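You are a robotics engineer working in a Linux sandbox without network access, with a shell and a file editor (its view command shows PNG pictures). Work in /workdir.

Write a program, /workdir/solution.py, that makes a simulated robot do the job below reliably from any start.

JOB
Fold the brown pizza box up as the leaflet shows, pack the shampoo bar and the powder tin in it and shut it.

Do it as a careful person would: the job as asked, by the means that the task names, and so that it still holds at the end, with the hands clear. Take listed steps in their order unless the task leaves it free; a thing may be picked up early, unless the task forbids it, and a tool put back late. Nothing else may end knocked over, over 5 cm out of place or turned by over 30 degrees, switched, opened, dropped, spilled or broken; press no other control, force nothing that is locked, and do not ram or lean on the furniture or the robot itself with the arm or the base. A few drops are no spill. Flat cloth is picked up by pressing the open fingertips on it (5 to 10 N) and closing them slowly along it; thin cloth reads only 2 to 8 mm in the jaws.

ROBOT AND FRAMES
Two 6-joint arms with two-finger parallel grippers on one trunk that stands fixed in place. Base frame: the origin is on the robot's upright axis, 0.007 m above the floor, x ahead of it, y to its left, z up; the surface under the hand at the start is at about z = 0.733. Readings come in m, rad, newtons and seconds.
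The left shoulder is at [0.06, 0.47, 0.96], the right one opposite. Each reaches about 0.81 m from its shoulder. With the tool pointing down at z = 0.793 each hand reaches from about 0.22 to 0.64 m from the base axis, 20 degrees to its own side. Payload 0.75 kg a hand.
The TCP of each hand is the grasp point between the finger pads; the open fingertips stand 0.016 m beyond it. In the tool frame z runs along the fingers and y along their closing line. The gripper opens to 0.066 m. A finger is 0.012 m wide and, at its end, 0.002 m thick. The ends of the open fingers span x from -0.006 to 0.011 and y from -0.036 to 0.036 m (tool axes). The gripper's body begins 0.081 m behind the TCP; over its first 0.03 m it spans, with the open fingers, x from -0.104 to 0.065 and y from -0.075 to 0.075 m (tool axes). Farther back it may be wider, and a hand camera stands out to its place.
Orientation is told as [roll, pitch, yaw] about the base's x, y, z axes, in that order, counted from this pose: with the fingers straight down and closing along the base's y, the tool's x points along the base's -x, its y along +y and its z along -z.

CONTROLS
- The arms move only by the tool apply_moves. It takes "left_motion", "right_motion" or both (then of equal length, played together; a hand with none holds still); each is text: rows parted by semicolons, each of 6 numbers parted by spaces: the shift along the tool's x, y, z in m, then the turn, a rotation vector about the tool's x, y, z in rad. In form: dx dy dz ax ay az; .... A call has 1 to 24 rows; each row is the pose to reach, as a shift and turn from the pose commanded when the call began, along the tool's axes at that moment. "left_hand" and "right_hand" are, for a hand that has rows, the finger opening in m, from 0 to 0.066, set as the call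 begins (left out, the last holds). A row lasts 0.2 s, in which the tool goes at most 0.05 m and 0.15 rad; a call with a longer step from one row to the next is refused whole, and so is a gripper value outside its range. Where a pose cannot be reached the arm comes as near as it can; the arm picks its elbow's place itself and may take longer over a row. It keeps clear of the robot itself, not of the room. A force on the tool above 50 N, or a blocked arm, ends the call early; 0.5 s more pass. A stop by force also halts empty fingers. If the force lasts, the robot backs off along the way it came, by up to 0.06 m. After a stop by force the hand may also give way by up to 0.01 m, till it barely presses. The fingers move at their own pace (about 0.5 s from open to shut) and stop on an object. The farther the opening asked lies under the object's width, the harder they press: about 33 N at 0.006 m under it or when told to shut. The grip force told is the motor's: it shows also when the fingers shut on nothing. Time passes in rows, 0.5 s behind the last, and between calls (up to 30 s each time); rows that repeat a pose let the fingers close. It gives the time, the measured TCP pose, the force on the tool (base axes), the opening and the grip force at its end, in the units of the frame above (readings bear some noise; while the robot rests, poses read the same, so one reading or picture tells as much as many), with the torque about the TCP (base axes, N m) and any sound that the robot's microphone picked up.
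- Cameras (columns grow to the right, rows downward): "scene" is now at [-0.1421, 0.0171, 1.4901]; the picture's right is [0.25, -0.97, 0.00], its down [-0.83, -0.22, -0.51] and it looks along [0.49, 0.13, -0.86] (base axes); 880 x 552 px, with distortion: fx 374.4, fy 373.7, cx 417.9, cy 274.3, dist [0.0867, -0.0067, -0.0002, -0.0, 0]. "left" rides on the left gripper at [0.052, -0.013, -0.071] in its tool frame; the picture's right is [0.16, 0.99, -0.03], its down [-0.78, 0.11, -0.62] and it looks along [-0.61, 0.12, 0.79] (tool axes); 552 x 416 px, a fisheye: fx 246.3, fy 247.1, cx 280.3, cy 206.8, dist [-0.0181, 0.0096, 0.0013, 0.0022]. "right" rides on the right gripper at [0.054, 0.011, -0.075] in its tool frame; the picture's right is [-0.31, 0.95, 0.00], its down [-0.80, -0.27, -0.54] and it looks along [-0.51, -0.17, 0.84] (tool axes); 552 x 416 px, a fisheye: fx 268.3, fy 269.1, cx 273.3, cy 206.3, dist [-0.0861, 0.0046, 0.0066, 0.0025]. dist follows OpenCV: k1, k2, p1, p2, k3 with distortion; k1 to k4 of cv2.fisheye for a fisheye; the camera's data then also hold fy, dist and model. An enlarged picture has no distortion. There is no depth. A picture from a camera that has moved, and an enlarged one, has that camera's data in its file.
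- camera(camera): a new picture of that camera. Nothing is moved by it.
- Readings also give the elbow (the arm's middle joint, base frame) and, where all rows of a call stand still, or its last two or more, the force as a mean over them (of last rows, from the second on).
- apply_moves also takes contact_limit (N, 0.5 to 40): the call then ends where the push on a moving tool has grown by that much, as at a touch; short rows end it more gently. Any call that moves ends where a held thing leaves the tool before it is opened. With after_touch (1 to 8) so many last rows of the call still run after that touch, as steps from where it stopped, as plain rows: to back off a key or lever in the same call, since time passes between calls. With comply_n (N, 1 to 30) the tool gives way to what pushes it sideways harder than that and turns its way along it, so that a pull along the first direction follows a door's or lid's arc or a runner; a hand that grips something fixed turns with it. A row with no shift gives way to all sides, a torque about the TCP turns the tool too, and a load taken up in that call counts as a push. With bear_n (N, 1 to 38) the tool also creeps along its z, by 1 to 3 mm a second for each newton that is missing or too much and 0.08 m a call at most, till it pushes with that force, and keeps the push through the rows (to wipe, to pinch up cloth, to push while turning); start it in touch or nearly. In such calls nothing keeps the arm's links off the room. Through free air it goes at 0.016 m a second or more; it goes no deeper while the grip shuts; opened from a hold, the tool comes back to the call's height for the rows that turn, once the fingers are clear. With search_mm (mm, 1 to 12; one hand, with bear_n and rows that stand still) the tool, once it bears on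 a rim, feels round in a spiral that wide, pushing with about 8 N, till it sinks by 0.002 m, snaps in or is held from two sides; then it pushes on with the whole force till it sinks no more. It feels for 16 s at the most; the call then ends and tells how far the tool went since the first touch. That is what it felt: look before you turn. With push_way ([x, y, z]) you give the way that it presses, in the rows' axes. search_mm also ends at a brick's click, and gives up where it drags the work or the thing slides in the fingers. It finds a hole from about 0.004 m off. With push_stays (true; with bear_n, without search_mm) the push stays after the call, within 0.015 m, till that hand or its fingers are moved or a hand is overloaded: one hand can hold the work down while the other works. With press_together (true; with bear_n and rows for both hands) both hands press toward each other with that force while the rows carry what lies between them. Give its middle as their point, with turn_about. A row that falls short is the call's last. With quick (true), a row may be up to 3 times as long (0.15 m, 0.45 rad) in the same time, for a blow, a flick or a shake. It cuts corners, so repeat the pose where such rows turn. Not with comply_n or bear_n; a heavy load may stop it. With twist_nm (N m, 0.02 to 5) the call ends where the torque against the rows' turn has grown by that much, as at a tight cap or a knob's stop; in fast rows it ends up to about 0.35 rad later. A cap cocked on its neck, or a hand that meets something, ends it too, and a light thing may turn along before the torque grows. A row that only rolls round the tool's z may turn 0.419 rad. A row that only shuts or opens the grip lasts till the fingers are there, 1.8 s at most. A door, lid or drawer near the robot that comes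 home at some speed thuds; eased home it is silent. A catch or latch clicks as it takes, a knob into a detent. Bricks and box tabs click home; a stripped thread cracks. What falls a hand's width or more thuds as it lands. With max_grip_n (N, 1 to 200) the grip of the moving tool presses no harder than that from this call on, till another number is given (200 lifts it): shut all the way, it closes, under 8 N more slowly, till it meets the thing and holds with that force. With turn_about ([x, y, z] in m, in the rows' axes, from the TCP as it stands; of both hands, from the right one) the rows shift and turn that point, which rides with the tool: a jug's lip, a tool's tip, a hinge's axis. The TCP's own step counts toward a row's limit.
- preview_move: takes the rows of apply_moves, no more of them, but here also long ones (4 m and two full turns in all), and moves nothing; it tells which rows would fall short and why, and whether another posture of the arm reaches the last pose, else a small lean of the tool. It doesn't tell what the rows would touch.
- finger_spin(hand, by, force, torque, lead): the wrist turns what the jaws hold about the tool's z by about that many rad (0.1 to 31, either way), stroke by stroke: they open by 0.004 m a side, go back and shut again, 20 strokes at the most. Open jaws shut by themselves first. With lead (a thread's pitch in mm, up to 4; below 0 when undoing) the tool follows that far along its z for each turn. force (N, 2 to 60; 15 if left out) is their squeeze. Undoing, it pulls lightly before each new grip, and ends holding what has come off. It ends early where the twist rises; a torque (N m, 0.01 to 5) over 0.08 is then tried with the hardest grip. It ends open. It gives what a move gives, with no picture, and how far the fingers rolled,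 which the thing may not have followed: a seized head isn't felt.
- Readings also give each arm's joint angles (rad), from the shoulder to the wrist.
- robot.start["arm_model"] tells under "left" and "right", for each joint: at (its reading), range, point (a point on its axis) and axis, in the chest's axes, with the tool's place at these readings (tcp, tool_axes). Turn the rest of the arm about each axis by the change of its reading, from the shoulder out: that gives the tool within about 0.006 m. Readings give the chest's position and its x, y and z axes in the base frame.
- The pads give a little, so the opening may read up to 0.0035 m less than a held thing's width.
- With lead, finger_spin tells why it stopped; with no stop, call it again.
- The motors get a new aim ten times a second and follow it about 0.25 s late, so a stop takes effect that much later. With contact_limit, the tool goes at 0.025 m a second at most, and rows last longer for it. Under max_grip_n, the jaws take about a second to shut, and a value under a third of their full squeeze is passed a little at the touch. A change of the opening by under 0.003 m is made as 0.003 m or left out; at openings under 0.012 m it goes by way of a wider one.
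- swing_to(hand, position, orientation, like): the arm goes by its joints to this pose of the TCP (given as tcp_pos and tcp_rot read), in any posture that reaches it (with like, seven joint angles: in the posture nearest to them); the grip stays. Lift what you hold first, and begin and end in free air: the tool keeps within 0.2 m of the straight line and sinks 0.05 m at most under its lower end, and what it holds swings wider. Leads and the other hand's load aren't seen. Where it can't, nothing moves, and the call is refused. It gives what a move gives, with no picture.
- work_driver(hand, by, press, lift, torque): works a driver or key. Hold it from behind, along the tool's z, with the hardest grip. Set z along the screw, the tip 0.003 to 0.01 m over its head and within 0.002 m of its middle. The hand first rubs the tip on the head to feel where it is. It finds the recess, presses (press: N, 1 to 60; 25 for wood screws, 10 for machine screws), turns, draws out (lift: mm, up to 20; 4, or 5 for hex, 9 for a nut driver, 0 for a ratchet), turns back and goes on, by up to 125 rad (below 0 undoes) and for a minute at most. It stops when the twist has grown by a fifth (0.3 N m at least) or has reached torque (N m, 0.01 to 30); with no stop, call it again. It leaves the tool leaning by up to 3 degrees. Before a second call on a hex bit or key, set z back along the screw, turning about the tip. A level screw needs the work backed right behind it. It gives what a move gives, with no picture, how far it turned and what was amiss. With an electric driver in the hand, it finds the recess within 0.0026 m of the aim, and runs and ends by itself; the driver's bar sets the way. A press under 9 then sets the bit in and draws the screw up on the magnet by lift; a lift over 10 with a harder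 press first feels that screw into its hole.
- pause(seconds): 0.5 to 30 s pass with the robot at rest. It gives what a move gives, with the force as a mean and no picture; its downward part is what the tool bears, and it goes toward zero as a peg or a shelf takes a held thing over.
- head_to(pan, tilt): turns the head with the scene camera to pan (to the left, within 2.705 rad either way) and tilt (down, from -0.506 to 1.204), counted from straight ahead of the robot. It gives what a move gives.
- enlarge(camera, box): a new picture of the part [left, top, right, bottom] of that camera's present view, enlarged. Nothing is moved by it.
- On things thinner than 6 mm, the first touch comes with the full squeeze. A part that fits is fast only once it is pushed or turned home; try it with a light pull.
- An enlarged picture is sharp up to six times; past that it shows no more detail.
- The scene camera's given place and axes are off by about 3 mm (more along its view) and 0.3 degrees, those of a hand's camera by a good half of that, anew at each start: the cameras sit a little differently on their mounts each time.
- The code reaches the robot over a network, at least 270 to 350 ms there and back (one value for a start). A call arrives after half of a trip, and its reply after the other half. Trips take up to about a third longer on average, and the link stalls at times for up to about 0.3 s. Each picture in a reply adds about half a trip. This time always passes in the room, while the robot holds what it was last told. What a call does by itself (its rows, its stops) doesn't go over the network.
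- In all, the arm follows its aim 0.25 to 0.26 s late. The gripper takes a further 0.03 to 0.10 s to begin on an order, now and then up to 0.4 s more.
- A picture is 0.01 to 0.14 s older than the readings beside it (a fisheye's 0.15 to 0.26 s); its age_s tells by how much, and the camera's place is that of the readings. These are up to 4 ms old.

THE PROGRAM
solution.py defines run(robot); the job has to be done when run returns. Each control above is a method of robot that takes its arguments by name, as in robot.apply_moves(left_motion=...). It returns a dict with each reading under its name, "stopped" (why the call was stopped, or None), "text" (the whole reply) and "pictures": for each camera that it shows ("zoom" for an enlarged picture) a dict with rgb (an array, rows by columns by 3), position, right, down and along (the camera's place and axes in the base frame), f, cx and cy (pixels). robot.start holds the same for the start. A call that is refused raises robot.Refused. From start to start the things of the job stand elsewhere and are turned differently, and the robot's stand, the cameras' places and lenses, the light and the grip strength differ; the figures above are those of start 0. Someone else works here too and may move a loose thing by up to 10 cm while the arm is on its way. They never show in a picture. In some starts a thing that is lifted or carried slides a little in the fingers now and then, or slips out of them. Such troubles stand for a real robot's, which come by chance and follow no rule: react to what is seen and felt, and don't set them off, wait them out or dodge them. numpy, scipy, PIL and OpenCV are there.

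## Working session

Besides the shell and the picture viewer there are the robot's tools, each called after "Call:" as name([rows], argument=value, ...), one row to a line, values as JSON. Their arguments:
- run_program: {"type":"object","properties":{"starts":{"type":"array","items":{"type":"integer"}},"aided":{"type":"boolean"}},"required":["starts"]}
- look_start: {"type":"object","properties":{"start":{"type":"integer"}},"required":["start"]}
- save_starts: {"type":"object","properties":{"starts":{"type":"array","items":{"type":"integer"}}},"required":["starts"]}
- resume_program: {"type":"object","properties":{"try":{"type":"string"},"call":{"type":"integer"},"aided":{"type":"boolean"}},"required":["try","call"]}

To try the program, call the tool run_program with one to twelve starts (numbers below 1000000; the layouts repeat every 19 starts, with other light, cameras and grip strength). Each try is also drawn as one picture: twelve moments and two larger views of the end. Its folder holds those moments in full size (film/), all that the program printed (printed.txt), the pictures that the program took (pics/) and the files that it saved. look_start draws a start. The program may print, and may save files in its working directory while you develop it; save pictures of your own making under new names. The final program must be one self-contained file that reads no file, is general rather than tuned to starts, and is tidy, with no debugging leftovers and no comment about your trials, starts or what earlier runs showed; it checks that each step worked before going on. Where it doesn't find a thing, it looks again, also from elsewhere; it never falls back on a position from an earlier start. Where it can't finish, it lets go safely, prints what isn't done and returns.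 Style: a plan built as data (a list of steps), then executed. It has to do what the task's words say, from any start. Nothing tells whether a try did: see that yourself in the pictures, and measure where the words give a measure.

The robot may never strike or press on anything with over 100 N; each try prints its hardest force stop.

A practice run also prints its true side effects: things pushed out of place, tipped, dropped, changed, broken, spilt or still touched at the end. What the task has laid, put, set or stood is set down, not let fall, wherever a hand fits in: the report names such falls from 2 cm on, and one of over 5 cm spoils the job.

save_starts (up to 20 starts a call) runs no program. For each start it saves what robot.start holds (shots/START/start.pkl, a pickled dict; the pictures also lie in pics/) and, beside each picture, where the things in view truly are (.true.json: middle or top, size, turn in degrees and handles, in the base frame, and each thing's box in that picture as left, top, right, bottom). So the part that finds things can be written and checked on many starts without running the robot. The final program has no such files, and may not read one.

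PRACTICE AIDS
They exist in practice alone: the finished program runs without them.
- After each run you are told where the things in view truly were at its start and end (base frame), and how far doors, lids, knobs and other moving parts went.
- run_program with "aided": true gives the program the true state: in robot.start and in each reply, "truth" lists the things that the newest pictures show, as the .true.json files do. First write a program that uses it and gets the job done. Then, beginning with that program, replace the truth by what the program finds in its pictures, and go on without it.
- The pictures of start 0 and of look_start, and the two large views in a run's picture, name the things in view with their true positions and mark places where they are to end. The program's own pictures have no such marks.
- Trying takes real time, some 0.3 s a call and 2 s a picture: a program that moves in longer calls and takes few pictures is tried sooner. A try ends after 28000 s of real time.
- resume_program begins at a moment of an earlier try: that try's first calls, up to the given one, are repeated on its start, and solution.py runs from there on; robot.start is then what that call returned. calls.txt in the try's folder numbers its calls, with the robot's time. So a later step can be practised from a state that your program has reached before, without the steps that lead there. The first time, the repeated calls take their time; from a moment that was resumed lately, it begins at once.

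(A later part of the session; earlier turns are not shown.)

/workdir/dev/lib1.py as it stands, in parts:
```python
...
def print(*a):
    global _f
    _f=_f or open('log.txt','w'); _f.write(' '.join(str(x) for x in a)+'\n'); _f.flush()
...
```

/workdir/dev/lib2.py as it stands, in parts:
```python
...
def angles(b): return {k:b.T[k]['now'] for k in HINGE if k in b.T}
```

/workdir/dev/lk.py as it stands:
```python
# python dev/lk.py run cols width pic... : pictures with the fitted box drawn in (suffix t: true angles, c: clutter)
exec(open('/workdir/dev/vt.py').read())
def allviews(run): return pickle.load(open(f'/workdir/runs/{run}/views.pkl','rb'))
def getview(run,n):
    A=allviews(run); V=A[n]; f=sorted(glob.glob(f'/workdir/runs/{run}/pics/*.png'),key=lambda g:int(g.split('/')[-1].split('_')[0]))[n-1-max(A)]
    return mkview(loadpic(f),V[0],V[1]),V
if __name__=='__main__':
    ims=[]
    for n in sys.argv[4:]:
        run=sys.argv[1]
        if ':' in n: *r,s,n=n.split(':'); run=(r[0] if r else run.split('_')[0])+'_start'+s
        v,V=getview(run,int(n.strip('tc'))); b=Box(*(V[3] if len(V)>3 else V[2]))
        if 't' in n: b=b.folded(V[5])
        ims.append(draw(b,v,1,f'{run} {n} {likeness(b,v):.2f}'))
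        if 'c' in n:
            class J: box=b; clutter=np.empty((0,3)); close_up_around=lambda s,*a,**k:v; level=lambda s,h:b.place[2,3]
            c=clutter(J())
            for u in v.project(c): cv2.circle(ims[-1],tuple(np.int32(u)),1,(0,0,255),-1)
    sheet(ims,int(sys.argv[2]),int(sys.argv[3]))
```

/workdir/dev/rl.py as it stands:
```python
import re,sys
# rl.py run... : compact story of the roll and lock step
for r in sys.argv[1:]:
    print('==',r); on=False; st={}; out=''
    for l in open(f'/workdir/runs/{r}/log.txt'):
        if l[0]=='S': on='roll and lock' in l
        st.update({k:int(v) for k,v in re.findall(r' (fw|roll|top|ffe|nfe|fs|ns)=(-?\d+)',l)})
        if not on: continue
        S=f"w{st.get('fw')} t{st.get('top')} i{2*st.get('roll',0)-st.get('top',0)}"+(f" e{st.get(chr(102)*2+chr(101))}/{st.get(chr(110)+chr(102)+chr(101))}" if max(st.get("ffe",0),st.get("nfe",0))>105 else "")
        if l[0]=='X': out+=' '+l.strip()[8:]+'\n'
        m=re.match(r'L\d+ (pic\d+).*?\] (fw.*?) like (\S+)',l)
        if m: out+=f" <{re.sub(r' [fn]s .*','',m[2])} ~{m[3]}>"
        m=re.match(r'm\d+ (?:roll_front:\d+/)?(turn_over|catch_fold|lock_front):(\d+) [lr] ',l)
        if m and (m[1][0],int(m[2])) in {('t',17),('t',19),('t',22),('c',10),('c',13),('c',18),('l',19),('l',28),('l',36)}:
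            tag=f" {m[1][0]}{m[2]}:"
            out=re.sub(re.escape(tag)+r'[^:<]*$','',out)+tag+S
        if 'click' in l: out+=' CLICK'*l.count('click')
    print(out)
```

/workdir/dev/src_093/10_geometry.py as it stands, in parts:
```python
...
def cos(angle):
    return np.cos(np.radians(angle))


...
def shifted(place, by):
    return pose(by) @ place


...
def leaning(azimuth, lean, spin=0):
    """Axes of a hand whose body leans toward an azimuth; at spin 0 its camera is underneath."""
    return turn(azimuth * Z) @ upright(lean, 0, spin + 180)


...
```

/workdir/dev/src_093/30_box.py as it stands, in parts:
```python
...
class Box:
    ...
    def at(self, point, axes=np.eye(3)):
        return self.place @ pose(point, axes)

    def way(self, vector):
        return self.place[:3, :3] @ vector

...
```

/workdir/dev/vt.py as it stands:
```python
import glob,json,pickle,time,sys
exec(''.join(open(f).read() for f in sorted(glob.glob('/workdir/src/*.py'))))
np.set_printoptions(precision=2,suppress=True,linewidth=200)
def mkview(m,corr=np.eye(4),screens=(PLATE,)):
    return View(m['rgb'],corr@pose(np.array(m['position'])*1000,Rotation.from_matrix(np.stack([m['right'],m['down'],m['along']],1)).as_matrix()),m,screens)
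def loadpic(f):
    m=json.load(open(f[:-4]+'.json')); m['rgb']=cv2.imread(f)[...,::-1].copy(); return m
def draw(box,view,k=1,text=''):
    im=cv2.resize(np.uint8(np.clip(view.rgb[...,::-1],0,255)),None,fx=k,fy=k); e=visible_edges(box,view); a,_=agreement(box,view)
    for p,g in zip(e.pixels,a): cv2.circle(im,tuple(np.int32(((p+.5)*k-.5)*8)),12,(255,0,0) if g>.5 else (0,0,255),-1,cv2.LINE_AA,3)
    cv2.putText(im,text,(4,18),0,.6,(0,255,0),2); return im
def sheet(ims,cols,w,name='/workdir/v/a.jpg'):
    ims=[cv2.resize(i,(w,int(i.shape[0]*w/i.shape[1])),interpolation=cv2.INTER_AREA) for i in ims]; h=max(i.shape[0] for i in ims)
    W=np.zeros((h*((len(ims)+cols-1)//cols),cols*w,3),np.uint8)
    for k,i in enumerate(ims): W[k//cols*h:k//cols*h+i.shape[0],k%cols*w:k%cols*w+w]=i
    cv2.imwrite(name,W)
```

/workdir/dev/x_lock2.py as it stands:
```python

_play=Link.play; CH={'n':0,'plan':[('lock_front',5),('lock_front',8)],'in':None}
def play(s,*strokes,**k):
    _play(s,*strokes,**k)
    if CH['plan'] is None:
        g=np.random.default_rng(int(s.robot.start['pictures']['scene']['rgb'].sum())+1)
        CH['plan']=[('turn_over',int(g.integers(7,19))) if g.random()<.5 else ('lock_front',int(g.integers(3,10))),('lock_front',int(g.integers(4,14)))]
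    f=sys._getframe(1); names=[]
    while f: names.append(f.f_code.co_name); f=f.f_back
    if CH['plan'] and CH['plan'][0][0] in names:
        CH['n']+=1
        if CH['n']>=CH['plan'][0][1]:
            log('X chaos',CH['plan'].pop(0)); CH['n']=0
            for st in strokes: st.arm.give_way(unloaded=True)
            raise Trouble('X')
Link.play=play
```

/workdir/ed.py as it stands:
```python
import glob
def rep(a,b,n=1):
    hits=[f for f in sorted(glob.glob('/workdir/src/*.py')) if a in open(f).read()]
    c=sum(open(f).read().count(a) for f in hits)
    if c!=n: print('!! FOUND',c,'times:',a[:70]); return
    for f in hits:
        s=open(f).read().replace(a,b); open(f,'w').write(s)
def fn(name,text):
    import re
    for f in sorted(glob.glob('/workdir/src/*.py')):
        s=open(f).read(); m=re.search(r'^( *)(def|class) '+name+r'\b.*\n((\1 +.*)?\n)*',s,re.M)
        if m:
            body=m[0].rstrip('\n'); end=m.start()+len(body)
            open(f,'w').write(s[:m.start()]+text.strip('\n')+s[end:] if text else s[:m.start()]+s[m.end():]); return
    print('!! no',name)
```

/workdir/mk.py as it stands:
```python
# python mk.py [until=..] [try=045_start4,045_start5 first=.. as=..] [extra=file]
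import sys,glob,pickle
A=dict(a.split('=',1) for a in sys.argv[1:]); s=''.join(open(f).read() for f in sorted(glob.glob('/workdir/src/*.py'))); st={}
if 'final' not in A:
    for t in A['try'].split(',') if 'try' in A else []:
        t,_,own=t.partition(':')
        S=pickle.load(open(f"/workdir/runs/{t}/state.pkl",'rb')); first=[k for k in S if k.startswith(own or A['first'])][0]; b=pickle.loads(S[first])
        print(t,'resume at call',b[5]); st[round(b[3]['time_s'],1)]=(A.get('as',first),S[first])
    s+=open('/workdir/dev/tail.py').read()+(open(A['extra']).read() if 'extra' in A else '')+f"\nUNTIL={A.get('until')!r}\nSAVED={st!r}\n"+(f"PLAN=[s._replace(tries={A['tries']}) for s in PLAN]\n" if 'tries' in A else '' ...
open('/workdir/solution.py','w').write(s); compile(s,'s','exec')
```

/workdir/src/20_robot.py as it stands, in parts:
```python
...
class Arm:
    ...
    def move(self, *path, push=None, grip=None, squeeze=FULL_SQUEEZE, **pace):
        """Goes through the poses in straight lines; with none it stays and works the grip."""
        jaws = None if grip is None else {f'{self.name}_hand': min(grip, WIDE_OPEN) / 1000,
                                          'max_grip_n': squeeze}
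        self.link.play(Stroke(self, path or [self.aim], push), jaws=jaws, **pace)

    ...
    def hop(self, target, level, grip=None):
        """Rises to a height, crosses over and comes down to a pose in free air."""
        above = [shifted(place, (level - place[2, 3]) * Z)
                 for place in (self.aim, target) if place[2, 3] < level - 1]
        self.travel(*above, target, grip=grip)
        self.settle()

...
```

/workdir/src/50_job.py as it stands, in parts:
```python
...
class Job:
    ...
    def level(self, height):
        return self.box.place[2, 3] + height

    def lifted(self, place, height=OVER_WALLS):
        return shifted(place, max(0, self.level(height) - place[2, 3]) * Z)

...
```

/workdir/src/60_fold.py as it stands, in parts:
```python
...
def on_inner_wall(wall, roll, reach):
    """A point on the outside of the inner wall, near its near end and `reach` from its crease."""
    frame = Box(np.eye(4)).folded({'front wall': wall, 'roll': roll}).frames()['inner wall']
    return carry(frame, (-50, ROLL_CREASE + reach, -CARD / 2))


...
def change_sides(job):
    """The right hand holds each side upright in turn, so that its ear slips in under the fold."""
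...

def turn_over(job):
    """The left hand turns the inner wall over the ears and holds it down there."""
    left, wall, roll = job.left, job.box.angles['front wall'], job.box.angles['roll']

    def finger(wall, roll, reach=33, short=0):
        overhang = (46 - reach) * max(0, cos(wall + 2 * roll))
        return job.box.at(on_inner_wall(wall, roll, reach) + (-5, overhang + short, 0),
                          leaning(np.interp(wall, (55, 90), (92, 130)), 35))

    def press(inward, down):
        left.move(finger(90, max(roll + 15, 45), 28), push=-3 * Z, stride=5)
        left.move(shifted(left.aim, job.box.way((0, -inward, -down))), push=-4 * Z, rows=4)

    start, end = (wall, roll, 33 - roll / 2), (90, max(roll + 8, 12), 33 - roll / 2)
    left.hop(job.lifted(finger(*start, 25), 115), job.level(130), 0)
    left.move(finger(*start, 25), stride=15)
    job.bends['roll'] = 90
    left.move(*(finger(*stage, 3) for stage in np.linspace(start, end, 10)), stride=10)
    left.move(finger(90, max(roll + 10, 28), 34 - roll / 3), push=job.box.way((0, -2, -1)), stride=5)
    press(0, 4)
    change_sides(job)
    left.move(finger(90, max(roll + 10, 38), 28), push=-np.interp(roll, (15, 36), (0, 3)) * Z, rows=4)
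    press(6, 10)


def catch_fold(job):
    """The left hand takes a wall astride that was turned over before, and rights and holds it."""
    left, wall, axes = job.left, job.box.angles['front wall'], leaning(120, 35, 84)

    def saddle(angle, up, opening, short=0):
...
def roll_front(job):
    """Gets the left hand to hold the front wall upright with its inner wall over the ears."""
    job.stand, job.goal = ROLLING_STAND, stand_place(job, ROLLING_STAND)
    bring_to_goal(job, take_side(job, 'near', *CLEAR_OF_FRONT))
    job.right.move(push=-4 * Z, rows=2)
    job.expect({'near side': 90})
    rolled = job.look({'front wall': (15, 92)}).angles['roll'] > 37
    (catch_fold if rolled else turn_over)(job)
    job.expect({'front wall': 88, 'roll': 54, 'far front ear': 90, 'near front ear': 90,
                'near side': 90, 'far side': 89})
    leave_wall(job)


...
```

Call:
resume_program(try="111_start135", call=374, aided=true)

```text
start 135: the program ran to its end; ended at 1193 s after 243 calls; force stops 0; side effects: none; picture: runs/113_start135/film.png
truly, at the start (base frame, m): brown pizza box middle [0.41, -0.067, 0.741], turned 177.0 degrees; shampoo bar middle [0.423, 0.24, 0.754], turned 81.0 degrees; brown pizza box inside top [0.41, -0.069, 0.742], turned 177.0 degrees; powder tin middle [0.528, 0.192, 0.752], turned -56.0 degrees; goods tray middle [0.478, 0.224, 0.745], turned -106.0 degrees; brown pizza box right back ear middle [0.299, -0.161, 0.741], turned to 0.0 degrees (shut 90.0, open 0.0); brown pizza box right side middle [0.304, -0.061, 0.741], turned to -0.0 degrees (shut 90.0, open 0.0); brown pizza box back wall middle [0.404, -0.167, 0.741], turned to -0.0 degrees (shut 90.0, open 0.0); brown pizza box right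 lid wing middle [0.304, -0.26, 0.741], turned to 0.0 degrees (shut 90.0, open 0.0); brown pizza box lid middle [0.399, -0.263, 0.741], turned to 0.0 degrees (shut 90.0, open 0.0); laundry tub middle [0.564, 0.444, 0.783], turned -90.0 degrees; brown pizza box right front ear middle [0.31, 0.041, 0.741], turned to -0.0 degrees (shut 90.0, open 0.0); brown pizza box front wall middle [0.416, 0.034, 0.741], turned to -0.0 degrees (shut 90.0, open 0.0); brown pizza box inner wall middle [0.419, 0.088, 0.741], turned to 0.0 degrees (shut 90.0, open 0.0); brown pizza box left back ear middle [0.51, -0.173, 0.741], turned to 0.0 degrees (shut 90.0, open 0.0); brown pizza box left side middle [0.515, -0.073, 0.741], turned to -0.0 degrees (shut 90.0, open 0.0)
truly, at the end (base frame, m): brown pizza box middle [0.376, -0.21, 0.741], turned -176.0 degrees; shampoo bar middle [0.423, 0.24, 0.754], turned 81.0 degrees; brown pizza box inside top [0.376, -0.211, 0.742], turned -176.0 degrees; powder tin middle [0.528, 0.192, 0.752], turned -56.0 degrees; brown pizza box right lid wing middle [0.294, -0.415, 0.741], turned to 0.2 degrees (shut 90.0, open 0.0); brown pizza box lid flap middle [0.394, -0.496, 0.741], turned to 0.3 degrees (shut 90.0, open 0.0); brown pizza box lid middle [0.389, -0.406, 0.741], turned to -0.2 degrees (shut 90.0, open 0.0); brown pizza box right back ear middle [0.32, -0.292, 0.77], turned to 79.3 degrees (shut 90.0, open 0.0); brown pizza box left lid wing middle [0.484, -0.403, 0.741], turned to 0.6 degrees (shut 90.0, open 0.0); brown pizza box back wall middle [0.383, -0.31, 0.741], turned to 0.1 degrees (shut 90.0, open 0.0); brown pizza box left back ear middle [0.443, -0.284, 0.771], turned to 79.7 degrees (shut 90.0, open 0.0); laundry tub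 middle [0.564, 0.444, 0.783], turned -90.0 degrees; checked towel middle [0.588, 0.465, 0.766], its own corners [[0.5, 0.453, 0.744], [0.562, 0.376, 0.755], [0.712, 0.522, 0.809], [0.506, 0.431, 0.802]], 18% lying open; brown pizza box right side middle [0.289, -0.215, 0.764], turned to 76.6 degrees (shut 90.0, open 0.0); brown pizza box left side middle [0.464, -0.204, 0.764], turned to 74.7 degrees (shut 90.0, open 0.0); teal t-shirt middle [0.558, -0.74, 0.775], its own corners (two of the hem, then the upper outer ends) [[0.572, -0.822, 0.745], [0.554, -0.753, 0.745], [0.662, -0.693, 0.744], [0.484, -0.797, 0.744]], the middle of its top edge [0.583, -0.662, 0.749], 19% lying open
truly, parts that move: brown pizza box right back ear turns from 90 (shut) to 0 (open) degrees: 0 at the start, -9.4 to 153.4 on the way, 79.3 at the end; brown pizza box right side turns from 90 (shut) to 0 (open) degrees: -0 at the start, -0 to 139.6 on the way, 76.6 at the end; brown pizza box back wall turns from 90 (shut) to 0 (open) degrees: -0 at the start, -2.9 to 1.3 on the way, 0.1 at the end; brown pizza box right lid wing turns from 90 (shut) to 0 (open) degrees: 0 at the start, 0 to 0.3 on the way, 0.2 at the end; brown pizza box lid turns from 90 (shut) to 0 (open) degrees: 0 at the start, -0.2 to 0.8 on the way, -0.2 at the end; brown pizza box right front ear turns from 90 (shut) to 0 (open) degrees: -0 at the start, -9.4 to 150.6 on the way, 79.4 at the end; brown pizza box front wall turns from 90 (shut) to 0 (open) degrees: -0 at the start, -1.5 to 91.1 on the way, 43 at the end; brown pizza box inner wall turns from 90 (shut) to 0 (open) degrees: 0 at the start, 0 to 29 on the way, 12.3 at the end
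Trying to roll and lock the front wall: X.
Trying to roll and lock the front wall: the box is not to be made out.
Trying to roll and lock the front wall: X.
Trying to roll and lock the front wall: the fold is not between the fingers.
Trying to roll and lock the front wall: the fold is not between the fingers.
Trying to roll and lock the front wall: the fold is not between the fingers.
Trying to roll and lock the front wall: the fold is not between the fingers.
Not done: roll and lock the front wall; raise the back wall; see that the front wall holds; fold the near wing; fold the far wing; crease the far wing; crease the near wing; raise the back wall anew; see that the front wall holds; fold the flap; see that the front wall holds; pack the bar; pack the tin; crease the lid; shut the lid.
```

```bash
cd /workdir && cp dev/final_093.py solution.py; python dev/rl.py 112_start115 113_start135; f(){ grep "$2" runs/$1/log.txt | sed 's/ r\[[^]]*\]//; s/roll_front:7.turn_over//; s/roll_front:7.catch_fold//; s/ box.*//' | sed -n $3p | cut -c1-120; }; f 112_start115 "turn_over:\(1[7-9]\|2[0-2]\) l\|roll_front:10.*fw=" 7,14; echo; f 113_start135 "catch_fold:1[0-3] l" 1,3; f 112_start115 "catch_fold:1[0-3] l" 1,9
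```

```text
== 112_start115
 <fw 37/38 ~0.92> t17:w90 t8 i6 t19:w80 t88 i12 t22:w84 t94 i12 <fw 86/85 ~0.96> l19:w86 t92 i24 ('lock_front', 5)
 <fw 51/50 roll 35/32 ~0.92> <fw 50/49 ~0.89> t17:w81 t63 i9 t19:w91 t84 i12 e110/89 t22:w87 t93 i21 <fw 43/52 ~0.74> <fw 56/52 roll 33/32 ~0.90> <fw 52/51 ~0.94> t17:w81 t66 i8 t19:w90 t87 i13 e109/89 t22:w87 t93 i21 <fw 93/85 ~0.90> l19:w85 t91 i23 ('lock_front', 8)
 <fw 53/52 roll 37/35 ~0.92> <fw 51/51 ~0.92> c10:w82 t48 i12 c13:w58 t60 i26 <fw 43/43 roll 43/40 ~0.93> <fw 44/43 ~0.89> c10:w78 t48 i26 c13:w57 t43 i53 <fw 50/51 roll 39/38 ~0.87> <fw 49/50 ~0.92> c10:w85 t31 i49 c13:w80 t32 i60 c18:w80 t47 i69 <fw 95/80 ~0.81> l19:w84 t55 i79 l28:w90 t64 i116 CLICK CLICK <fw 87/89 roll 90/90 ~0.94>
== 113_start135
 <fw 25/28 ~0.83> t17:w91 t10 i8 t19:w84 t78 i14 t22:w91 t78 i14 <fw 90/89 ~0.94> l19:w91 t98 i14 ('lock_front', 5)
 <fw 51/51 roll 33/29 ~0.93> <fw 45/44 roll 33/29 ~0.93> <fw 35/31 ~0.73> t17:w85 t64 i0 t19:w91 t81 i5 e108/100 t22:w89 t96 i10 <fw 89/89 ~0.92> l19:w89 t98 i16 ('lock_front', 8)
 <fw 53/52 roll 39/36 ~0.85> <fw 38/38 ~0.84> c10:w79 t48 i14 c13:w61 t61 i21 <fw 48/48 roll 38/34 ~0.84> <fw 24/19 ~0.42> c10:w83 t43 i15 c13:w71 t53 i17 <fw 43/44 roll 39/35 ~0.94> <fw 29/26 ~0.52> c10:w84 t43 i13 c13:w73 t52 i18 <fw 43/43 roll 39/35 ~0.96> <fw 33/30 ~0.80> c10:w81 t46 i14 c13:w70 t54 i18
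m399 :22 l [-48.9 40.4 46.7] e[6.1 2.6 0.9] w0.0 F[-5 15 9] ns=91 nfe=93 fw=84 roll=53 top=94
m433 :17 l [-50.8 58.7 61.6] e[4.2 -0.8 4.4] w0.0 F[-3 13 2] fs=77 ffe=96 nfe=89 fw=81 roll=36 top=63
m434 :18 l [-50.8 47.8 58.9] e[4.2 -1.6 2.9] w0.0 F[-2 16 4] fs=79 ffe=110 fw=91
m435 :19 l [-49.7 44.8 51.5] e[5.3 1.3 0.7] w0.0 F[-5 13 5] fs=88 roll=46 top=80
m436 :19 l [-49.1 44.5 50 ] e[5.9 1 3.2] w0.0 F[0 1 7] fs=90 roll=48 top=84
m445 :21 l [-49.6 48.1 51 ] e[5.4 4.2 -5.1] w0.0 F[0 0 -1] ns=88 ffe=89 roll=49 top=84
m446 :22 l [-49.4 46 50 ] e[5.6 2.5 -0.8] w0.0 F[-4 9 4] nfe=91 fw=88
m447 :22 l [-56.1 34.5 39.6] e[-1.1 -3.1 -1.1] w0.0 F[-5 11 5] fw=87 roll=57 top=93

m509 :10 l [-51.2 59.2 48.8] e[0.3 8 -7.5] w66.3 F[-8 24 9] fs=78 ffe=87 nfe=89 fw=79 roll=31 top=48
m510 :12 l [-51.3 68.6 45.3] e[3.8 7.2 -4.8] w63.6 F[0 2 4] ns=89 ffe=83 fw=64 roll=38 top=59
m511 :13 l [-50.1 69.7 43.1] e[5 6.9 3.2] w62.6 F[-5 14 20] fw=61 roll=41 top=61
m527 :10 l [-46.1 56.8 57.1] e[5.5 5.6 0.7] w65.9 F[-5 16 3] fs=77 ffe=89 nfe=89 fw=82 roll=30 top=48
m528 :12 l [-43.8 68.7 52.7] e[11.2 7.3 2.7] w62.6 F[3 -6 1] ffe=82 fw=64 roll=40 top=56
m529 :13 l [-40.6 70.8 50.4] e[14.4 8 10.5] w62.1 F[-4 12 14] ffe=80 nfe=87 fw=58 roll=43 top=60
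m553 :10 l [-45.1 58.9 54.1] e[6.4 7.7 -2.2] w66.2 F[-5 19 4] ffe=88 nfe=89 fw=78 roll=37 top=48
m554 :12 l [-42.5 70.9 47.8] e[12.6 9.5 -2.3] w61.0 F[6 -9 -1] ffe=80 fw=59 roll=48 top=43
m555 :13 l [-41.8 71.8 46.6] e[13.2 9 6.6] w60.5 F[-1 7 15] nfe=87 fw=57
m579 :10 l [-48.3 55.5 55.6] e[3.3 4.3 -0.8] w65.9 F[-5 16 2] fs=76 ffe=94 nfe=89 fw=85 roll=40 top=31
m580 :12 l [-47.3 66.4 50.1] e[7.7 5 0.1] w44.0 F[6 -12 -3] fs=78 ffe=87 fw=80
m581 :13 l [-48.2 67.2 44.5] e[6.8 4.4 4.6] w44.8 F[-2 4 7] roll=46 top=32
```

```bash
cd /workdir && cat > e46.py <<'EOF'
import sys; sys.path.insert(0,'/workdir')
from ed import *
fn('turn_over','''
def turn_over(job):
    """The left hand turns the inner wall over the ears and holds it down there.

    The more bent it is already, the less it resists, and the nearer to its crease it is held.
    """
    left, wall, roll = job.left, job.box.angles['front wall'], job.box.angles['roll']
    bent = roll / 40

    def finger(wall, roll, reach, short=0):
        overhang = (46 - reach) * max(0, cos(wall + 2 * roll))
        return job.box.at(on_inner_wall(wall, roll, reach) + (-5, overhang + short, 0),
                          leaning(np.interp(wall, (55, 90), (92, 130)), 35))

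    def press(inward, down):
        left.move(finger(90, 45, 28 - 7 * bent), push=-3 * Z, stride=5)
        left.move(shifted(left.aim, job.box.way((0, -inward, -down))), push=-4 * Z, rows=4)

    start, end = (wall, roll, 33 - 20 * bent), (90, max(roll + 8, 12), 33 - 20 * bent)
    left.hop(job.lifted(finger(*start, 25), 115), job.level(130), 0)
    left.move(finger(*start, 25), stride=15)
    job.bends['roll'] = 90
    left.move(*(finger(*stage, 3) for stage in np.linspace(start, end, 10)), stride=10)
    left.move(finger(90, 28 + 17 * bent, 34 - 13 * bent), push=job.box.way((0, -2, -1)), stride=5)
    press(0, 4)
    change_sides(job)
    left.move(finger(90, 38 + 7 * bent, 28 - 7 * bent), push=-3 * bent * Z, rows=4)
    press(6, 10)
''')
rep("angles['roll'] > 37","angles['roll'] > 44")
EOF
python e46.py; sed -i "s/('t',17),('t',19),('t',22)/('t',21),('t',23),('t',26)/" dev/rl.py; python mk.py "until=raise the back wall" extra=dev/x_lock2.py try=111_start115,111_start132,111_start135 "first=roll and"
```

```text
111_start115 resume at call 372
111_start132 resume at call 388
111_start135 resume at call 374
```

Call:
resume_program(try="111_start115", call=372, aided=true)

```text
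start 115: the program ran to its end; ended at 989 s after 157 calls; force stops 0; side effects: none; picture: runs/114_start115/film.png
truly, at the start (base frame, m): brown pizza box middle [0.339, -0.315, 0.747], turned 152.0 degrees; shampoo bar middle [0.501, -0.033, 0.759], turned 137.0 degrees; brown pizza box inside top [0.338, -0.317, 0.749], turned 152.0 degrees; powder tin middle [0.408, -0.048, 0.759], turned 92.0 degrees; brown pizza box back wall middle [0.292, -0.404, 0.747], turned to -0.0 degrees (shut 90.0, open 0.0); brown pizza box right back ear middle [0.199, -0.355, 0.747], turned to 0.0 degrees (shut 90.0, open 0.0); brown pizza box left back ear middle [0.386, -0.453, 0.747], turned to 0.0 degrees (shut 90.0, open 0.0); brown pizza box right side middle [0.246, -0.266, 0.747], turned to -0.0 degrees (shut 90.0, open 0.0); brown pizza box left side middle [0.433, -0.364, 0.747], turned to -0.0 degrees (shut 90.0, open 0.0); brown pizza box lid middle [0.248, -0.489, 0.747], turned to 0.0 degrees (shut 90.0, open 0.0); brown pizza box front wall middle [0.386, -0.226, 0.747], turned to -0.0 degrees (shut 90.0, open 0.0); brown pizza box right lid wing middle [0.162, -0.447, 0.747], turned to 0.0 degrees (shut 90.0, open 0.0); brown pizza box left lid wing middle [0.331, -0.536, 0.747], turned to 0.0 degrees (shut 90.0, open 0.0); brown pizza box wall top middle [0.399, -0.202, 0.747], turned to -0.0 degrees (shut 90.0, open 0.0); brown pizza box right front ear middle [0.293, -0.175, 0.747], turned to -0.0 degrees (shut 90.0, open 0.0); brown pizza box left front ear middle [0.48, -0.273, 0.747], turned to -0.0 degrees (shut 90.0, open 0.0)
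truly, at the end (base frame, m): brown pizza box middle [0.371, -0.207, 0.747], turned 164.0 degrees; shampoo bar middle [0.501, -0.033, 0.759], turned 137.0 degrees; brown pizza box inside top [0.371, -0.209, 0.749], turned 164.0 degrees; powder tin middle [0.408, -0.047, 0.759], turned 92.0 degrees; brown pizza box lid flap middle [0.292, -0.483, 0.747], turned to 0.1 degrees (shut 90.0, open 0.0); brown pizza box lid middle [0.317, -0.396, 0.747], turned to 0.0 degrees (shut 90.0, open 0.0); brown pizza box left lid wing middle [0.408, -0.425, 0.748], turned to 0.3 degrees (shut 90.0, open 0.0); brown pizza box right lid wing middle [0.225, -0.372, 0.747], turned to 0.2 degrees (shut 90.0, open 0.0); brown pizza box left back ear middle [0.403, -0.297, 0.771], turned to 80.0 degrees (shut 90.0, open 0.0); brown pizza box back wall middle [0.343, -0.304, 0.747], turned to -0.0 degrees (shut 90.0, open 0.0); brown pizza box right back ear middle [0.297, -0.267, 0.771], turned to 79.1 degrees (shut 90.0, open 0.0); brown pizza box left side middle [0.45, -0.229, 0.772], turned to 89.8 degrees (shut 90.0, open 0.0); brown pizza box right side middle [0.293, -0.184, 0.772], turned to 89.8 degrees (shut 90.0, open 0.0); leaflet middle [0.645, -0.35, 0.879], turned -111.0 degrees; brown pizza box wall top middle [0.391, -0.136, 0.795], turned to 95.0 degrees (shut 90.0, open 0.0)
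truly, parts that move: brown pizza box back wall turns from 90 (shut) to 0 (open) degrees: -0 at the start, -1 to 0.4 on the way, -0 at the end; brown pizza box right back ear turns from 90 (shut) to 0 (open) degrees: 0 at the start, 0 to 79.7 on the way, 79.1 at the end; brown pizza box left back ear turns from 90 (shut) to 0 (open) degrees: 0 at the start, 0 to 80.6 on the way, 80 at the end; brown pizza box right side turns from 90 (shut) to 0 (open) degrees: -0 at the start, -0 to 91.1 on the way, 89.8 at the end; brown pizza box left side turns from 90 (shut) to 0 (open) degrees: -0 at the start, -0 to 90.3 on the way, 89.8 at the end; brown pizza box lid turns from 90 (shut) to 0 (open) degrees: 0 at the start, 0 to 0 on the way, 0 at the end; brown pizza box front wall turns from 90 (shut) to 0 (open) degrees: -0 at the start, -0 to 90.6 on the way, 89.4 at the end; brown pizza box right lid wing turns from 90 (shut) to 0 (open) degrees: 0 at the start, 0 to 0.2 on the way, 0.2 at the end
Trying to roll and lock the front wall: X.
Trying to roll and lock the front wall: X.
```

Call:
resume_program(try="111_start135", call=374, aided=true)

```text
start 135: the program ran to its end; ended at 1036 s after 170 calls; force stops 0; side effects: none; picture: runs/115_start135/film.png
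truly, at the start (base frame, m): brown pizza box middle [0.41, -0.067, 0.741], turned 177.0 degrees; shampoo bar middle [0.423, 0.24, 0.754], turned 81.0 degrees; brown pizza box inside top [0.41, -0.069, 0.742], turned 177.0 degrees; powder tin middle [0.528, 0.192, 0.752], turned -56.0 degrees; goods tray middle [0.478, 0.224, 0.745], turned -106.0 degrees; brown pizza box right back ear middle [0.299, -0.161, 0.741], turned to 0.0 degrees (shut 90.0, open 0.0); brown pizza box right side middle [0.304, -0.061, 0.741], turned to -0.0 degrees (shut 90.0, open 0.0); brown pizza box back wall middle [0.404, -0.167, 0.741], turned to -0.0 degrees (shut 90.0, open 0.0); brown pizza box right lid wing middle [0.304, -0.26, 0.741], turned to 0.0 degrees (shut 90.0, open 0.0); brown pizza box lid middle [0.399, -0.263, 0.741], turned to 0.0 degrees (shut 90.0, open 0.0); laundry tub middle [0.564, 0.444, 0.783], turned -90.0 degrees; brown pizza box right front ear middle [0.31, 0.041, 0.741], turned to -0.0 degrees (shut 90.0, open 0.0); brown pizza box front wall middle [0.416, 0.034, 0.741], turned to -0.0 degrees (shut 90.0, open 0.0); brown pizza box inner wall middle [0.419, 0.088, 0.741], turned to 0.0 degrees (shut 90.0, open 0.0); brown pizza box left back ear middle [0.51, -0.173, 0.741], turned to 0.0 degrees (shut 90.0, open 0.0); brown pizza box left side middle [0.515, -0.073, 0.741], turned to -0.0 degrees (shut 90.0, open 0.0)
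truly, at the end (base frame, m): brown pizza box middle [0.374, -0.186, 0.741], turned -178.0 degrees; shampoo bar middle [0.423, 0.24, 0.754], turned 81.0 degrees; brown pizza box inside top [0.374, -0.187, 0.742], turned -178.0 degrees; powder tin middle [0.528, 0.192, 0.752], turned -56.0 degrees; brown pizza box lid flap middle [0.385, -0.473, 0.741], turned to 0.2 degrees (shut 90.0, open 0.0); brown pizza box right lid wing middle [0.286, -0.388, 0.741], turned to 0.2 degrees (shut 90.0, open 0.0); brown pizza box lid middle [0.381, -0.382, 0.741], turned to 0.0 degrees (shut 90.0, open 0.0); brown pizza box right back ear middle [0.322, -0.266, 0.765], turned to 79.5 degrees (shut 90.0, open 0.0); brown pizza box left lid wing middle [0.477, -0.381, 0.741], turned to 0.6 degrees (shut 90.0, open 0.0); brown pizza box back wall middle [0.378, -0.286, 0.741], turned to -0.0 degrees (shut 90.0, open 0.0); laundry tub middle [0.564, 0.444, 0.783], turned -90.0 degrees; brown pizza box left back ear middle [0.432, -0.261, 0.765], turned to 80.0 degrees (shut 90.0, open 0.0); checked towel middle [0.588, 0.465, 0.766], its own corners [[0.5, 0.453, 0.744], [0.562, 0.376, 0.755], [0.712, 0.522, 0.809], [0.506, 0.431, 0.802]], 18% lying open; brown pizza box right side middle [0.293, -0.188, 0.765], turned to 89.5 degrees (shut 90.0, open 0.0); teal t-shirt middle [0.558, -0.74, 0.775], its own corners (two of the hem, then the upper outer ends) [[0.572, -0.822, 0.745], [0.554, -0.753, 0.745], [0.662, -0.693, 0.744], [0.484, -0.797, 0.744]], the middle of its top edge [0.583, -0.662, 0.749], 19% lying open; goods tray middle [0.478, 0.224, 0.745], turned -106.0 degrees
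truly, parts that move: brown pizza box right back ear turns from 90 (shut) to 0 (open) degrees: 0 at the start, 0 to 79.9 on the way, 79.5 at the end; brown pizza box right side turns from 90 (shut) to 0 (open) degrees: -0 at the start, -0 to 91.5 on the way, 89.5 at the end; brown pizza box back wall turns from 90 (shut) to 0 (open) degrees: -0 at the start, -1.1 to 0.5 on the way, -0 at the end; brown pizza box right lid wing turns from 90 (shut) to 0 (open) degrees: 0 at the start, 0 to 0.2 on the way, 0.2 at the end; brown pizza box lid turns from 90 (shut) to 0 (open) degrees: 0 at the start, 0 to 0 on the way, 0 at the end; brown pizza box right front ear turns from 90 (shut) to 0 (open) degrees: -0 at the start, -0 to 99.3 on the way, 89.6 at the end; brown pizza box front wall turns from 90 (shut) to 0 (open) degrees: -0 at the start, -0 to 90.8 on the way, 89.4 at the end; brown pizza box inner wall turns from 90 (shut) to 0 (open) degrees: 0 at the start, 0 to 109.9 on the way, 86.3 at the end
Trying to roll and lock the front wall: X.
Trying to roll and lock the front wall: X.
```

```bash
cd /workdir && cp dev/final_093.py solution.py; python dev/rl.py 114_start115 115_start135
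```

```text
== 114_start115
 <fw 37/38 ~0.92> t21:w90 t8 i8 t23:w84 t77 i13 t26:w84 t94 i12 <fw 86/85 ~0.96> l19:w86 t93 i21 ('lock_front', 5)
 <fw 51/50 roll 34/31 ~0.92> <fw 50/48 ~0.90> t21:w81 t63 i7 t23:w86 t84 i10 e108/89 t26:w86 t94 i14 <fw 83/85 ~0.96> l19:w88 t96 i18 ('lock_front', 8)
 <fw 52/51 roll 36/35 ~0.95> <fw 51/50 ~0.93> t21:w75 t66 i14 t23:w83 t78 i16 e106/89 t26:w83 t89 i19 <fw 82/83 ~0.96> l19:w83 t87 i27 l28:w89 t73 i107 CLICK CLICK <fw 89/89 roll 76/90 ~0.97>
== 115_start135
 <fw 26/28 ~0.82> t21:w91 t9 i7 t23:w84 t78 i14 t26:w91 t79 i13 <fw 90/89 ~0.94> l19:w89 t98 i14 ('lock_front', 5)
 <fw 51/51 roll 33/29 ~0.94> <fw 29/26 ~0.49> t21:w82 t67 i1 t23:w85 t87 i5 t26:w91 t86 i6 <fw 88/88 ~0.93> l19:w89 t97 i15 ('lock_front', 8)
 <fw 52/52 roll 39/36 ~0.86> <fw 28/29 ~0.48> t21:w82 t64 i14 t23:w88 t75 i17 e107/89 t26:w83 t89 i19 <fw 85/85 ~0.94> l19:w86 t92 i26 l28:w88 t70 i110 CLICK CLICK <fw 90/89 roll 95/90 ~0.92>
```

```bash
cd /workdir && grep "roll_front:[34]\|^L" runs/115_start135/log.txt | grep -v "/hop:4\|take_side:1" | sed 's/ r\[[^]]*\]//' | sed -n '2,8p;13,19p' | cut -c1-150; python dev/lk.py 115_start135 2 520 2 9
```

```text
m377 roll_front:3/take_side:3 r [-86.9 -13 68.9] e[1.6 -0 0.9] w50.0 F[-4 -4 1]
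L378 pic2 err[-0.8  1.5  0.1]  like 0.89 cpu0.1
m379 roll_front:3/take_side:3 r [-87.1 -11.7 13.1] e[1.4 1.3 0.1] w50.0 F[2 -1 4]
m380 roll_front:3/take_side:3 r [-82.7 -11.2 13.1] e[-1.2 1.8 0.1] w2.0 F[-7 -3 2] ns=88 nfe=81 fw=28
m381 roll_front:3/bring_to_goal:1 r [-79.9 -12.7 13.1] e[0.7 1.2 0.1] w2.0 F[-6 -2 4] box[375 -188 741 -178]
m382 roll_front:4 r [-80.1 -12.4 12.4] e[1.4 0.6 -0.6] w2.0 F[0 1 7]
L385 pic5 err[-0.2  1.4 -0.4] fw 26/28 like 0.82 cpu1.8
m426 roll_front:3/take_side:3 r [-85 -19.8 69.5] e[3.5 -6.8 1.5] w49.6 F[-4 -5 0]
L427 pic9 err[-0.8  1.5 -0.2]  like 0.92 cpu0.1
m428 roll_front:3/take_side:3 r [-89.6 -13.6 12.8] e[-1.1 -0.6 -0.2] w49.6 F[0 -1 3]
m429 roll_front:3/take_side:3 r [-83.3 -11.2 13.5] e[-1.8 1.8 0.5] w2.0 F[-6 -2 3] ns=87 nfe=77 fw=22
m430 roll_front:3/bring_to_goal:1 r [-82.9 -11.9 15.8] e[3.3 2.1 2.8] w2.0 F[4 4 -3] fw=25 box[377 -184 743 -177]
m431 roll_front:4 r [-80 -12.9 13.9] e[1.5 0.1 0.9] w2.0 F[1 0 2] box[375 -186 742 -176]
L436 pic14 err[-0.2  1.3 -0.3] fw 29/26 like 0.49 cpu2.7
```

View /workdir/v/a.jpg

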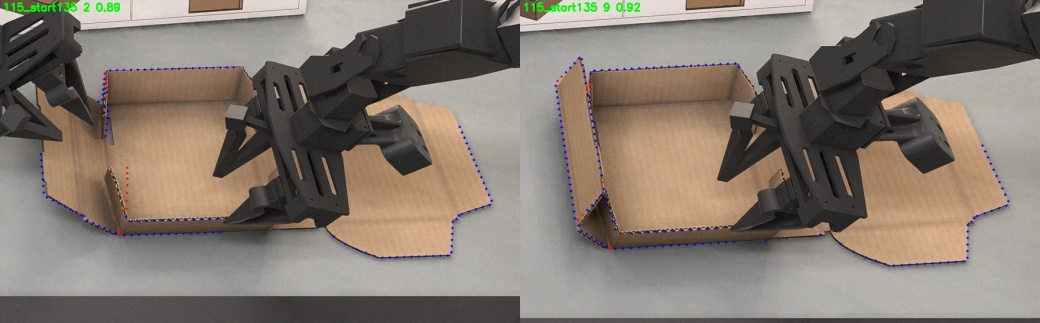

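```bash
cd /workdir && python mk.py final=1 && awk 'length>102{print FILENAME": "FNR": "length}' solution.py; python - <<'EOF'
import ast,re,collections
s=open('/workdir/solution.py').read(); t=ast.parse(s)
cnt=collections.Counter(re.findall(r'[A-Za-z_]\w*',s))
names=set()
for n in ast.walk(t):
    if isinstance(n,(ast.FunctionDef,ast.ClassDef)): names.add(n.name)
    if isinstance(n,ast.Name) and isinstance(n.ctx,ast.Store): names.add(n.id)
    if isinstance(n,ast.alias): names.add(n.asname or n.name)
print('once:',[n for n in names if cnt[n]<2])
for f in ast.walk(t):
    if isinstance(f,ast.FunctionDef):
        st={n.id for n in ast.walk(f) if isinstance(n,ast.Name) and isinstance(n.ctx,ast.Store)}|{a.arg for a in f.args.args}
        ld={n.id for n in ast.walk(f) if isinstance(n,ast.Name) and isinstance(n.ctx,ast.Load)}
        if st-ld-{'_','self'}: print(f.name,st-ld)
import builtins
ld={n.id for n in ast.walk(t) if isinstance(n,ast.Name) and isinstance(n.ctx,ast.Load)}
args={a.arg for a in ast.walk(t) if isinstance(a,ast.arg)}
print('undefined:',ld-names-args-set(dir(builtins)))
print(len(s.splitlines()), re.findall(r'truth|open\(|pickle|TODO',s))
EOF
cp solution.py dev/final_116.py; rm -rf dev/src_116; cp -r src dev/src_116; python -c "print([(n,n%19) for n in range(202,214)])"
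```

```text
once: []
subdivided {'rows', '_'}
undefined: {'trouble', 'refusal'}
2056 []
[(202, 12), (203, 13), (204, 14), (205, 15), (206, 16), (207, 17), (208, 18), (209, 0), (210, 1), (211, 2), (212, 3), (213, 4)]
```

Call:
run_program(starts=[202,203,204,205,206,207,208,209,210,211,212,213])

```text
start 202: the program ran to its end; ended at 1614 s after 777 calls; force stops 0; side effects: none; picture: runs/116_start202/film.png
truly, at the start (base frame, m): brown pizza box middle [0.406, -0.24, 0.737], turned 165.0 degrees; shampoo bar middle [0.451, 0.083, 0.749], turned -129.0 degrees; brown pizza box inside top [0.406, -0.242, 0.739], turned 165.0 degrees; powder tin middle [0.372, 0.098, 0.751], turned 11.0 degrees; goods tray middle [0.41, 0.085, 0.742], turned 104.0 degrees; brown pizza box right side middle [0.305, -0.212, 0.737], turned to -0.0 degrees (shut 90.0, open 0.0); brown pizza box back wall middle [0.38, -0.337, 0.737], turned to -0.0 degrees (shut 90.0, open 0.0); brown pizza box right back ear middle [0.278, -0.309, 0.737], turned to 0.0 degrees (shut 90.0, open 0.0); brown pizza box front wall middle [0.433, -0.143, 0.737], turned to -0.0 degrees (shut 90.0, open 0.0); brown pizza box left side middle [0.508, -0.268, 0.737], turned to -0.0 degrees (shut 90.0, open 0.0); brown pizza box right front ear middle [0.332, -0.113, 0.737], turned to -0.0 degrees (shut 90.0, open 0.0); brown pizza box left back ear middle [0.482, -0.365, 0.737], turned to 0.0 degrees (shut 90.0, open 0.0); brown pizza box wall top middle [0.441, -0.117, 0.737], turned to -0.0 degrees (shut 90.0, open 0.0); brown pizza box inner wall middle [0.448, -0.091, 0.737], turned to 0.0 degrees (shut 90.0, open 0.0); brown pizza box lid middle [0.354, -0.429, 0.737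], turned to 0.0 degrees (shut 90.0, open 0.0); brown pizza box right lid wing middle [0.262, -0.407, 0.737], turned to 0.0 degrees (shut 90.0, open 0.0)
truly, at the end (base frame, m): brown pizza box middle [0.365, -0.093, 0.737], turned -176.0 degrees; shampoo bar middle [0.343, -0.085, 0.749], turned -88.0 degrees; brown pizza box inside top [0.365, -0.094, 0.739], turned -176.0 degrees; powder tin middle [0.399, -0.101, 0.75], turned -75.0 degrees; checked towel middle [0.577, 0.333, 0.769], its own corners [[0.487, 0.31, 0.741], [0.562, 0.235, 0.749], [0.685, 0.429, 0.819], [0.535, 0.28, 0.788]], 19% lying open; laundry tub middle [0.559, 0.308, 0.782], turned -88.0 degrees; brown pizza box right back ear middle [0.315, -0.17, 0.762], turned to 89.4 degrees (shut 90.0, open 0.0); brown pizza box back wall middle [0.37, -0.17, 0.762], turned to 87.5 degrees (shut 90.0, open 0.0)
truly, parts that move: brown pizza box right side turns from 90 (shut) to 0 (open) degrees: -0 at the start, -0 to 141.3 on the way, 89.8 at the end; brown pizza box back wall turns from 90 (shut) to 0 (open) degrees: -0 at the start, -2.4 to 90.5 on the way, 87.5 at the end; brown pizza box right back ear turns from 90 (shut) to 0 (open) degrees: 0 at the start, -13.8 to 153.7 on the way, 89.4 at the end; brown pizza box front wall turns from 90 (shut) to 0 (open) degrees: -0 at the start, -1 to 90.7 on the way, 89.4 at the end; brown pizza box left side turns from 90 (shut) to 0 (open) degrees: -0 at the start, -0 to 142 on the way, 89.8 at the end; brown pizza box right front ear turns from 90 (shut) to 0 (open) degrees: -0 at the start, -13.8 to 149.8 on the way, 89.6 at the end; brown pizza box left back ear turns from 90 (shut) to 0 (open) degrees: 0 at the start, -15.7 to 154.9 on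 the way, 89.4 at the end; brown pizza box wall top turns from 90 (shut) to 0 (open) degrees: -0 at the start, -0.1 to 97.9 on the way, 94.8 at the end
The box is folded, packed and shut.

start 203: the program ran to its end; ended at 1520 s after 765 calls; force stops 0; side effects: none; picture: runs/116_start203/film.png
truly, at the start (base frame, m): brown pizza box middle [0.384, -0.126, 0.735], turned 172.0 degrees; shampoo bar middle [0.375, 0.154, 0.748], turned -99.0 degrees; brown pizza box inside top [0.384, -0.127, 0.736], turned 172.0 degrees; powder tin middle [0.428, 0.234, 0.746], turned -122.0 degrees; goods tray middle [0.401, 0.205, 0.739], turned -6.0 degrees; brown pizza box inner wall middle [0.405, 0.028, 0.735], turned to 0.0 degrees (shut 90.0, open 0.0); brown pizza box right side middle [0.279, -0.111, 0.735], turned to -0.0 degrees (shut 90.0, open 0.0); brown pizza box right front ear middle [0.293, -0.01, 0.735], turned to -0.0 degrees (shut 90.0, open 0.0); brown pizza box wall top middle [0.401, 0.001, 0.735], turned to -0.0 degrees (shut 90.0, open 0.0); brown pizza box front wall middle [0.398, -0.026, 0.735], turned to -0.0 degrees (shut 90.0, open 0.0); brown pizza box right back ear middle [0.266, -0.211, 0.735], turned to 0.0 degrees (shut 90.0, open 0.0); brown pizza box back wall middle [0.37, -0.226, 0.735], turned to -0.0 degrees (shut 90.0, open 0.0); brown pizza box left front ear middle [0.502, -0.039, 0.735], turned to -0.0 degrees (shut 90.0, open 0.0); brown pizza box left side middle [0.489, -0.14, 0.735], turned to -0.0 degrees (shut 90.0, open 0.0); brown pizza box right lid wing middle [0.263, -0.31, 0.735], turned to 0.0 degrees (shut 90.0, open 0.0); laundry tub middle [0.682, 0.329, 0.775], turned -99.0 degrees
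truly, at the end (base frame, m): brown pizza box middle [0.371, -0.002, 0.735], turned -178.0 degrees; shampoo bar middle [0.346, 0.011, 0.747], turned -88.0 degrees; brown pizza box inside top [0.371, -0.004, 0.736], turned -178.0 degrees; powder tin middle [0.408, -0.014, 0.746], turned -120.0 degrees; goods tray middle [0.4, 0.205, 0.739], turned -7.0 degrees
truly, parts that move: brown pizza box inner wall turns from 90 (shut) to 0 (open) degrees: 0 at the start, 0 to 105.5 on the way, 84.9 at the end; brown pizza box right side turns from 90 (shut) to 0 (open) degrees: -0 at the start, -0 to 141.1 on the way, 89.8 at the end; brown pizza box right front ear turns from 90 (shut) to 0 (open) degrees: -0 at the start, -13.5 to 149 on the way, 89.6 at the end; brown pizza box wall top turns from 90 (shut) to 0 (open) degrees: -0 at the start, -0.1 to 98 on the way, 94.3 at the end; brown pizza box front wall turns from 90 (shut) to 0 (open) degrees: -0 at the start, -2.3 to 90.7 on the way, 89.4 at the end; brown pizza box right back ear turns from 90 (shut) to 0 (open) degrees: 0 at the start, -13.5 to 153.3 on the way, 89.4 at the end; brown pizza box back wall turns from 90 (shut) to 0 (open) degrees: -0 at the start, -2.7 to 90.5 on the way, 87.6 at the end; brown pizza box left front ear turns from 90 (shut) to 0 (open) degrees: -0 at the start, -16.2 to 151.6 on the way, 89.6 at the end
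Trying to crease the far wing: the check did not pass.
The box is folded, packed and shut.

start 204: the program ran to its end; ended at 1462 s after 738 calls; force stops 0; side effects: none; picture: runs/116_start204/film.png
truly, at the start (base frame, m): brown pizza box middle [0.416, -0.165, 0.749], turned 177.0 degrees; shampoo bar middle [0.34, 0.171, 0.762], turned -86.0 degrees; brown pizza box inside top [0.416, -0.167, 0.751], turned 177.0 degrees; powder tin middle [0.467, 0.171, 0.762], turned -63.0 degrees; goods tray middle [0.406, 0.175, 0.754], turned -96.0 degrees; brown pizza box inner wall middle [0.425, -0.01, 0.749], turned to 0.0 degrees (shut 90.0, open 0.0); brown pizza box wall top middle [0.423, -0.037, 0.749], turned to -0.0 degrees (shut 90.0, open 0.0); brown pizza box front wall middle [0.422, -0.064, 0.749], turned to -0.0 degrees (shut 90.0, open 0.0); brown pizza box right front ear middle [0.316, -0.057, 0.749], turned to -0.0 degrees (shut 90.0, open 0.0); brown pizza box left front ear middle [0.527, -0.069, 0.749], turned to -0.0 degrees (shut 90.0, open 0.0); brown pizza box right side middle [0.311, -0.159, 0.749], turned to -0.0 degrees (shut 90.0, open 0.0); brown pizza box right back ear middle [0.305, -0.259, 0.749], turned to 0.0 degrees (shut 90.0, open 0.0); brown pizza box back wall middle [0.41, -0.265, 0.749], turned to -0.0 degrees (shut 90.0, open 0.0); laundry tub middle [0.556, 0.41, 0.792], turned -86.0 degrees; brown pizza box right lid wing middle [0.31, -0.358, 0.749], turned to 0.0 degrees (shut 90.0, open 0.0); checked towel middle [0.58, 0.435, 0.78], its own corners [[0.49, 0.414, 0.753], [0.564, 0.35, 0.753], [0.68, 0.524, 0.852], [0.532, 0.37, 0.788]], 20% lying open
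truly, at the end (base frame, m): brown pizza box middle [0.364, -0.036, 0.749], turned -177.0 degrees; shampoo bar middle [0.341, -0.027, 0.761], turned -87.0 degrees; brown pizza box inside top [0.364, -0.037, 0.751], turned -177.0 degrees; powder tin middle [0.399, -0.068, 0.761], turned -49.0 degrees; laundry tub middle [0.556, 0.41, 0.792], turned -86.0 degrees; checked towel middle [0.58, 0.435, 0.78], its own corners [[0.49, 0.414, 0.753], [0.564, 0.35, 0.753], [0.68, 0.524, 0.852], [0.532, 0.37, 0.788]], 20% lying open; goods tray middle [0.407, 0.175, 0.754], turned -96.0 degrees
truly, parts that move: brown pizza box inner wall turns from 90 (shut) to 0 (open) degrees: 0 at the start, 0 to 111.3 on the way, 84.9 at the end; brown pizza box wall top turns from 90 (shut) to 0 (open) degrees: -0 at the start, -0.1 to 98.1 on the way, 94.3 at the end; brown pizza box front wall turns from 90 (shut) to 0 (open) degrees: -0 at the start, -3 to 90.7 on the way, 89.4 at the end; brown pizza box right front ear turns from 90 (shut) to 0 (open) degrees: -0 at the start, -12.7 to 149.8 on the way, 89.6 at the end; brown pizza box left front ear turns from 90 (shut) to 0 (open) degrees: -0 at the start, -16.4 to 150.6 on the way, 89.6 at the end; brown pizza box right side turns from 90 (shut) to 0 (open) degrees: -0 at the start, -0 to 138.8 on the way, 89.8 at the end; brown pizza box right back ear turns from 90 (shut) to 0 (open) degrees: 0 at the start, -12.7 to 154.1 on the way, 89.4 at the end; brown pizza box back wall turns from 90 (shut) to 0 (open) degrees: -0 at the start, -2.6 to 90.5 on the way, 87.5 at the end
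Trying to pack the tin: the tin is not between the fingers.
The box is folded, packed and shut.

start 205: the program ran to its end; ended at 1478 s after 780 calls; force stops 0; side effects: none; picture: runs/116_start205/film.png
truly, at the start (base frame, m): brown pizza box middle [0.413, -0.088, 0.733], turned -178.0 degrees; shampoo bar middle [0.458, 0.24, 0.745], turned 7.0 degrees; brown pizza box inside top [0.413, -0.09, 0.734], turned -178.0 degrees; powder tin middle [0.378, 0.234, 0.746], turned 151.0 degrees; brown pizza box right side middle [0.308, -0.091, 0.733], turned to -0.0 degrees (shut 90.0, open 0.0); brown pizza box right back ear middle [0.311, -0.192, 0.733], turned to 0.0 degrees (shut 90.0, open 0.0); goods tray middle [0.425, 0.244, 0.737], turned 74.0 degrees; brown pizza box back wall middle [0.417, -0.189, 0.733], turned to -0.0 degrees (shut 90.0, open 0.0); brown pizza box right front ear middle [0.304, 0.011, 0.733], turned to -0.0 degrees (shut 90.0, open 0.0); brown pizza box front wall middle [0.41, 0.013, 0.733], turned to -0.0 degrees (shut 90.0, open 0.0); brown pizza box inner wall middle [0.408, 0.067, 0.733], turned to 0.0 degrees (shut 90.0, open 0.0); brown pizza box right lid wing middle [0.325, -0.29, 0.733], turned to 0.0 degrees (shut 90.0, open 0.0); brown pizza box wall top middle [0.409, 0.04, 0.733], turned to -0.0 degrees (shut 90.0, open 0.0); brown pizza box lid middle [0.42, -0.284, 0.733], turned to 0.0 degrees (shut 90.0, open 0.0); brown pizza box left side middle [0.519, -0.084, 0.733], turned to -0.0 degrees (shut 90.0, open 0.0); brown pizza box left back ear middle [0.522, -0.184, 0.733], turned to 0.0 degrees (shut 90.0, open 0.0)
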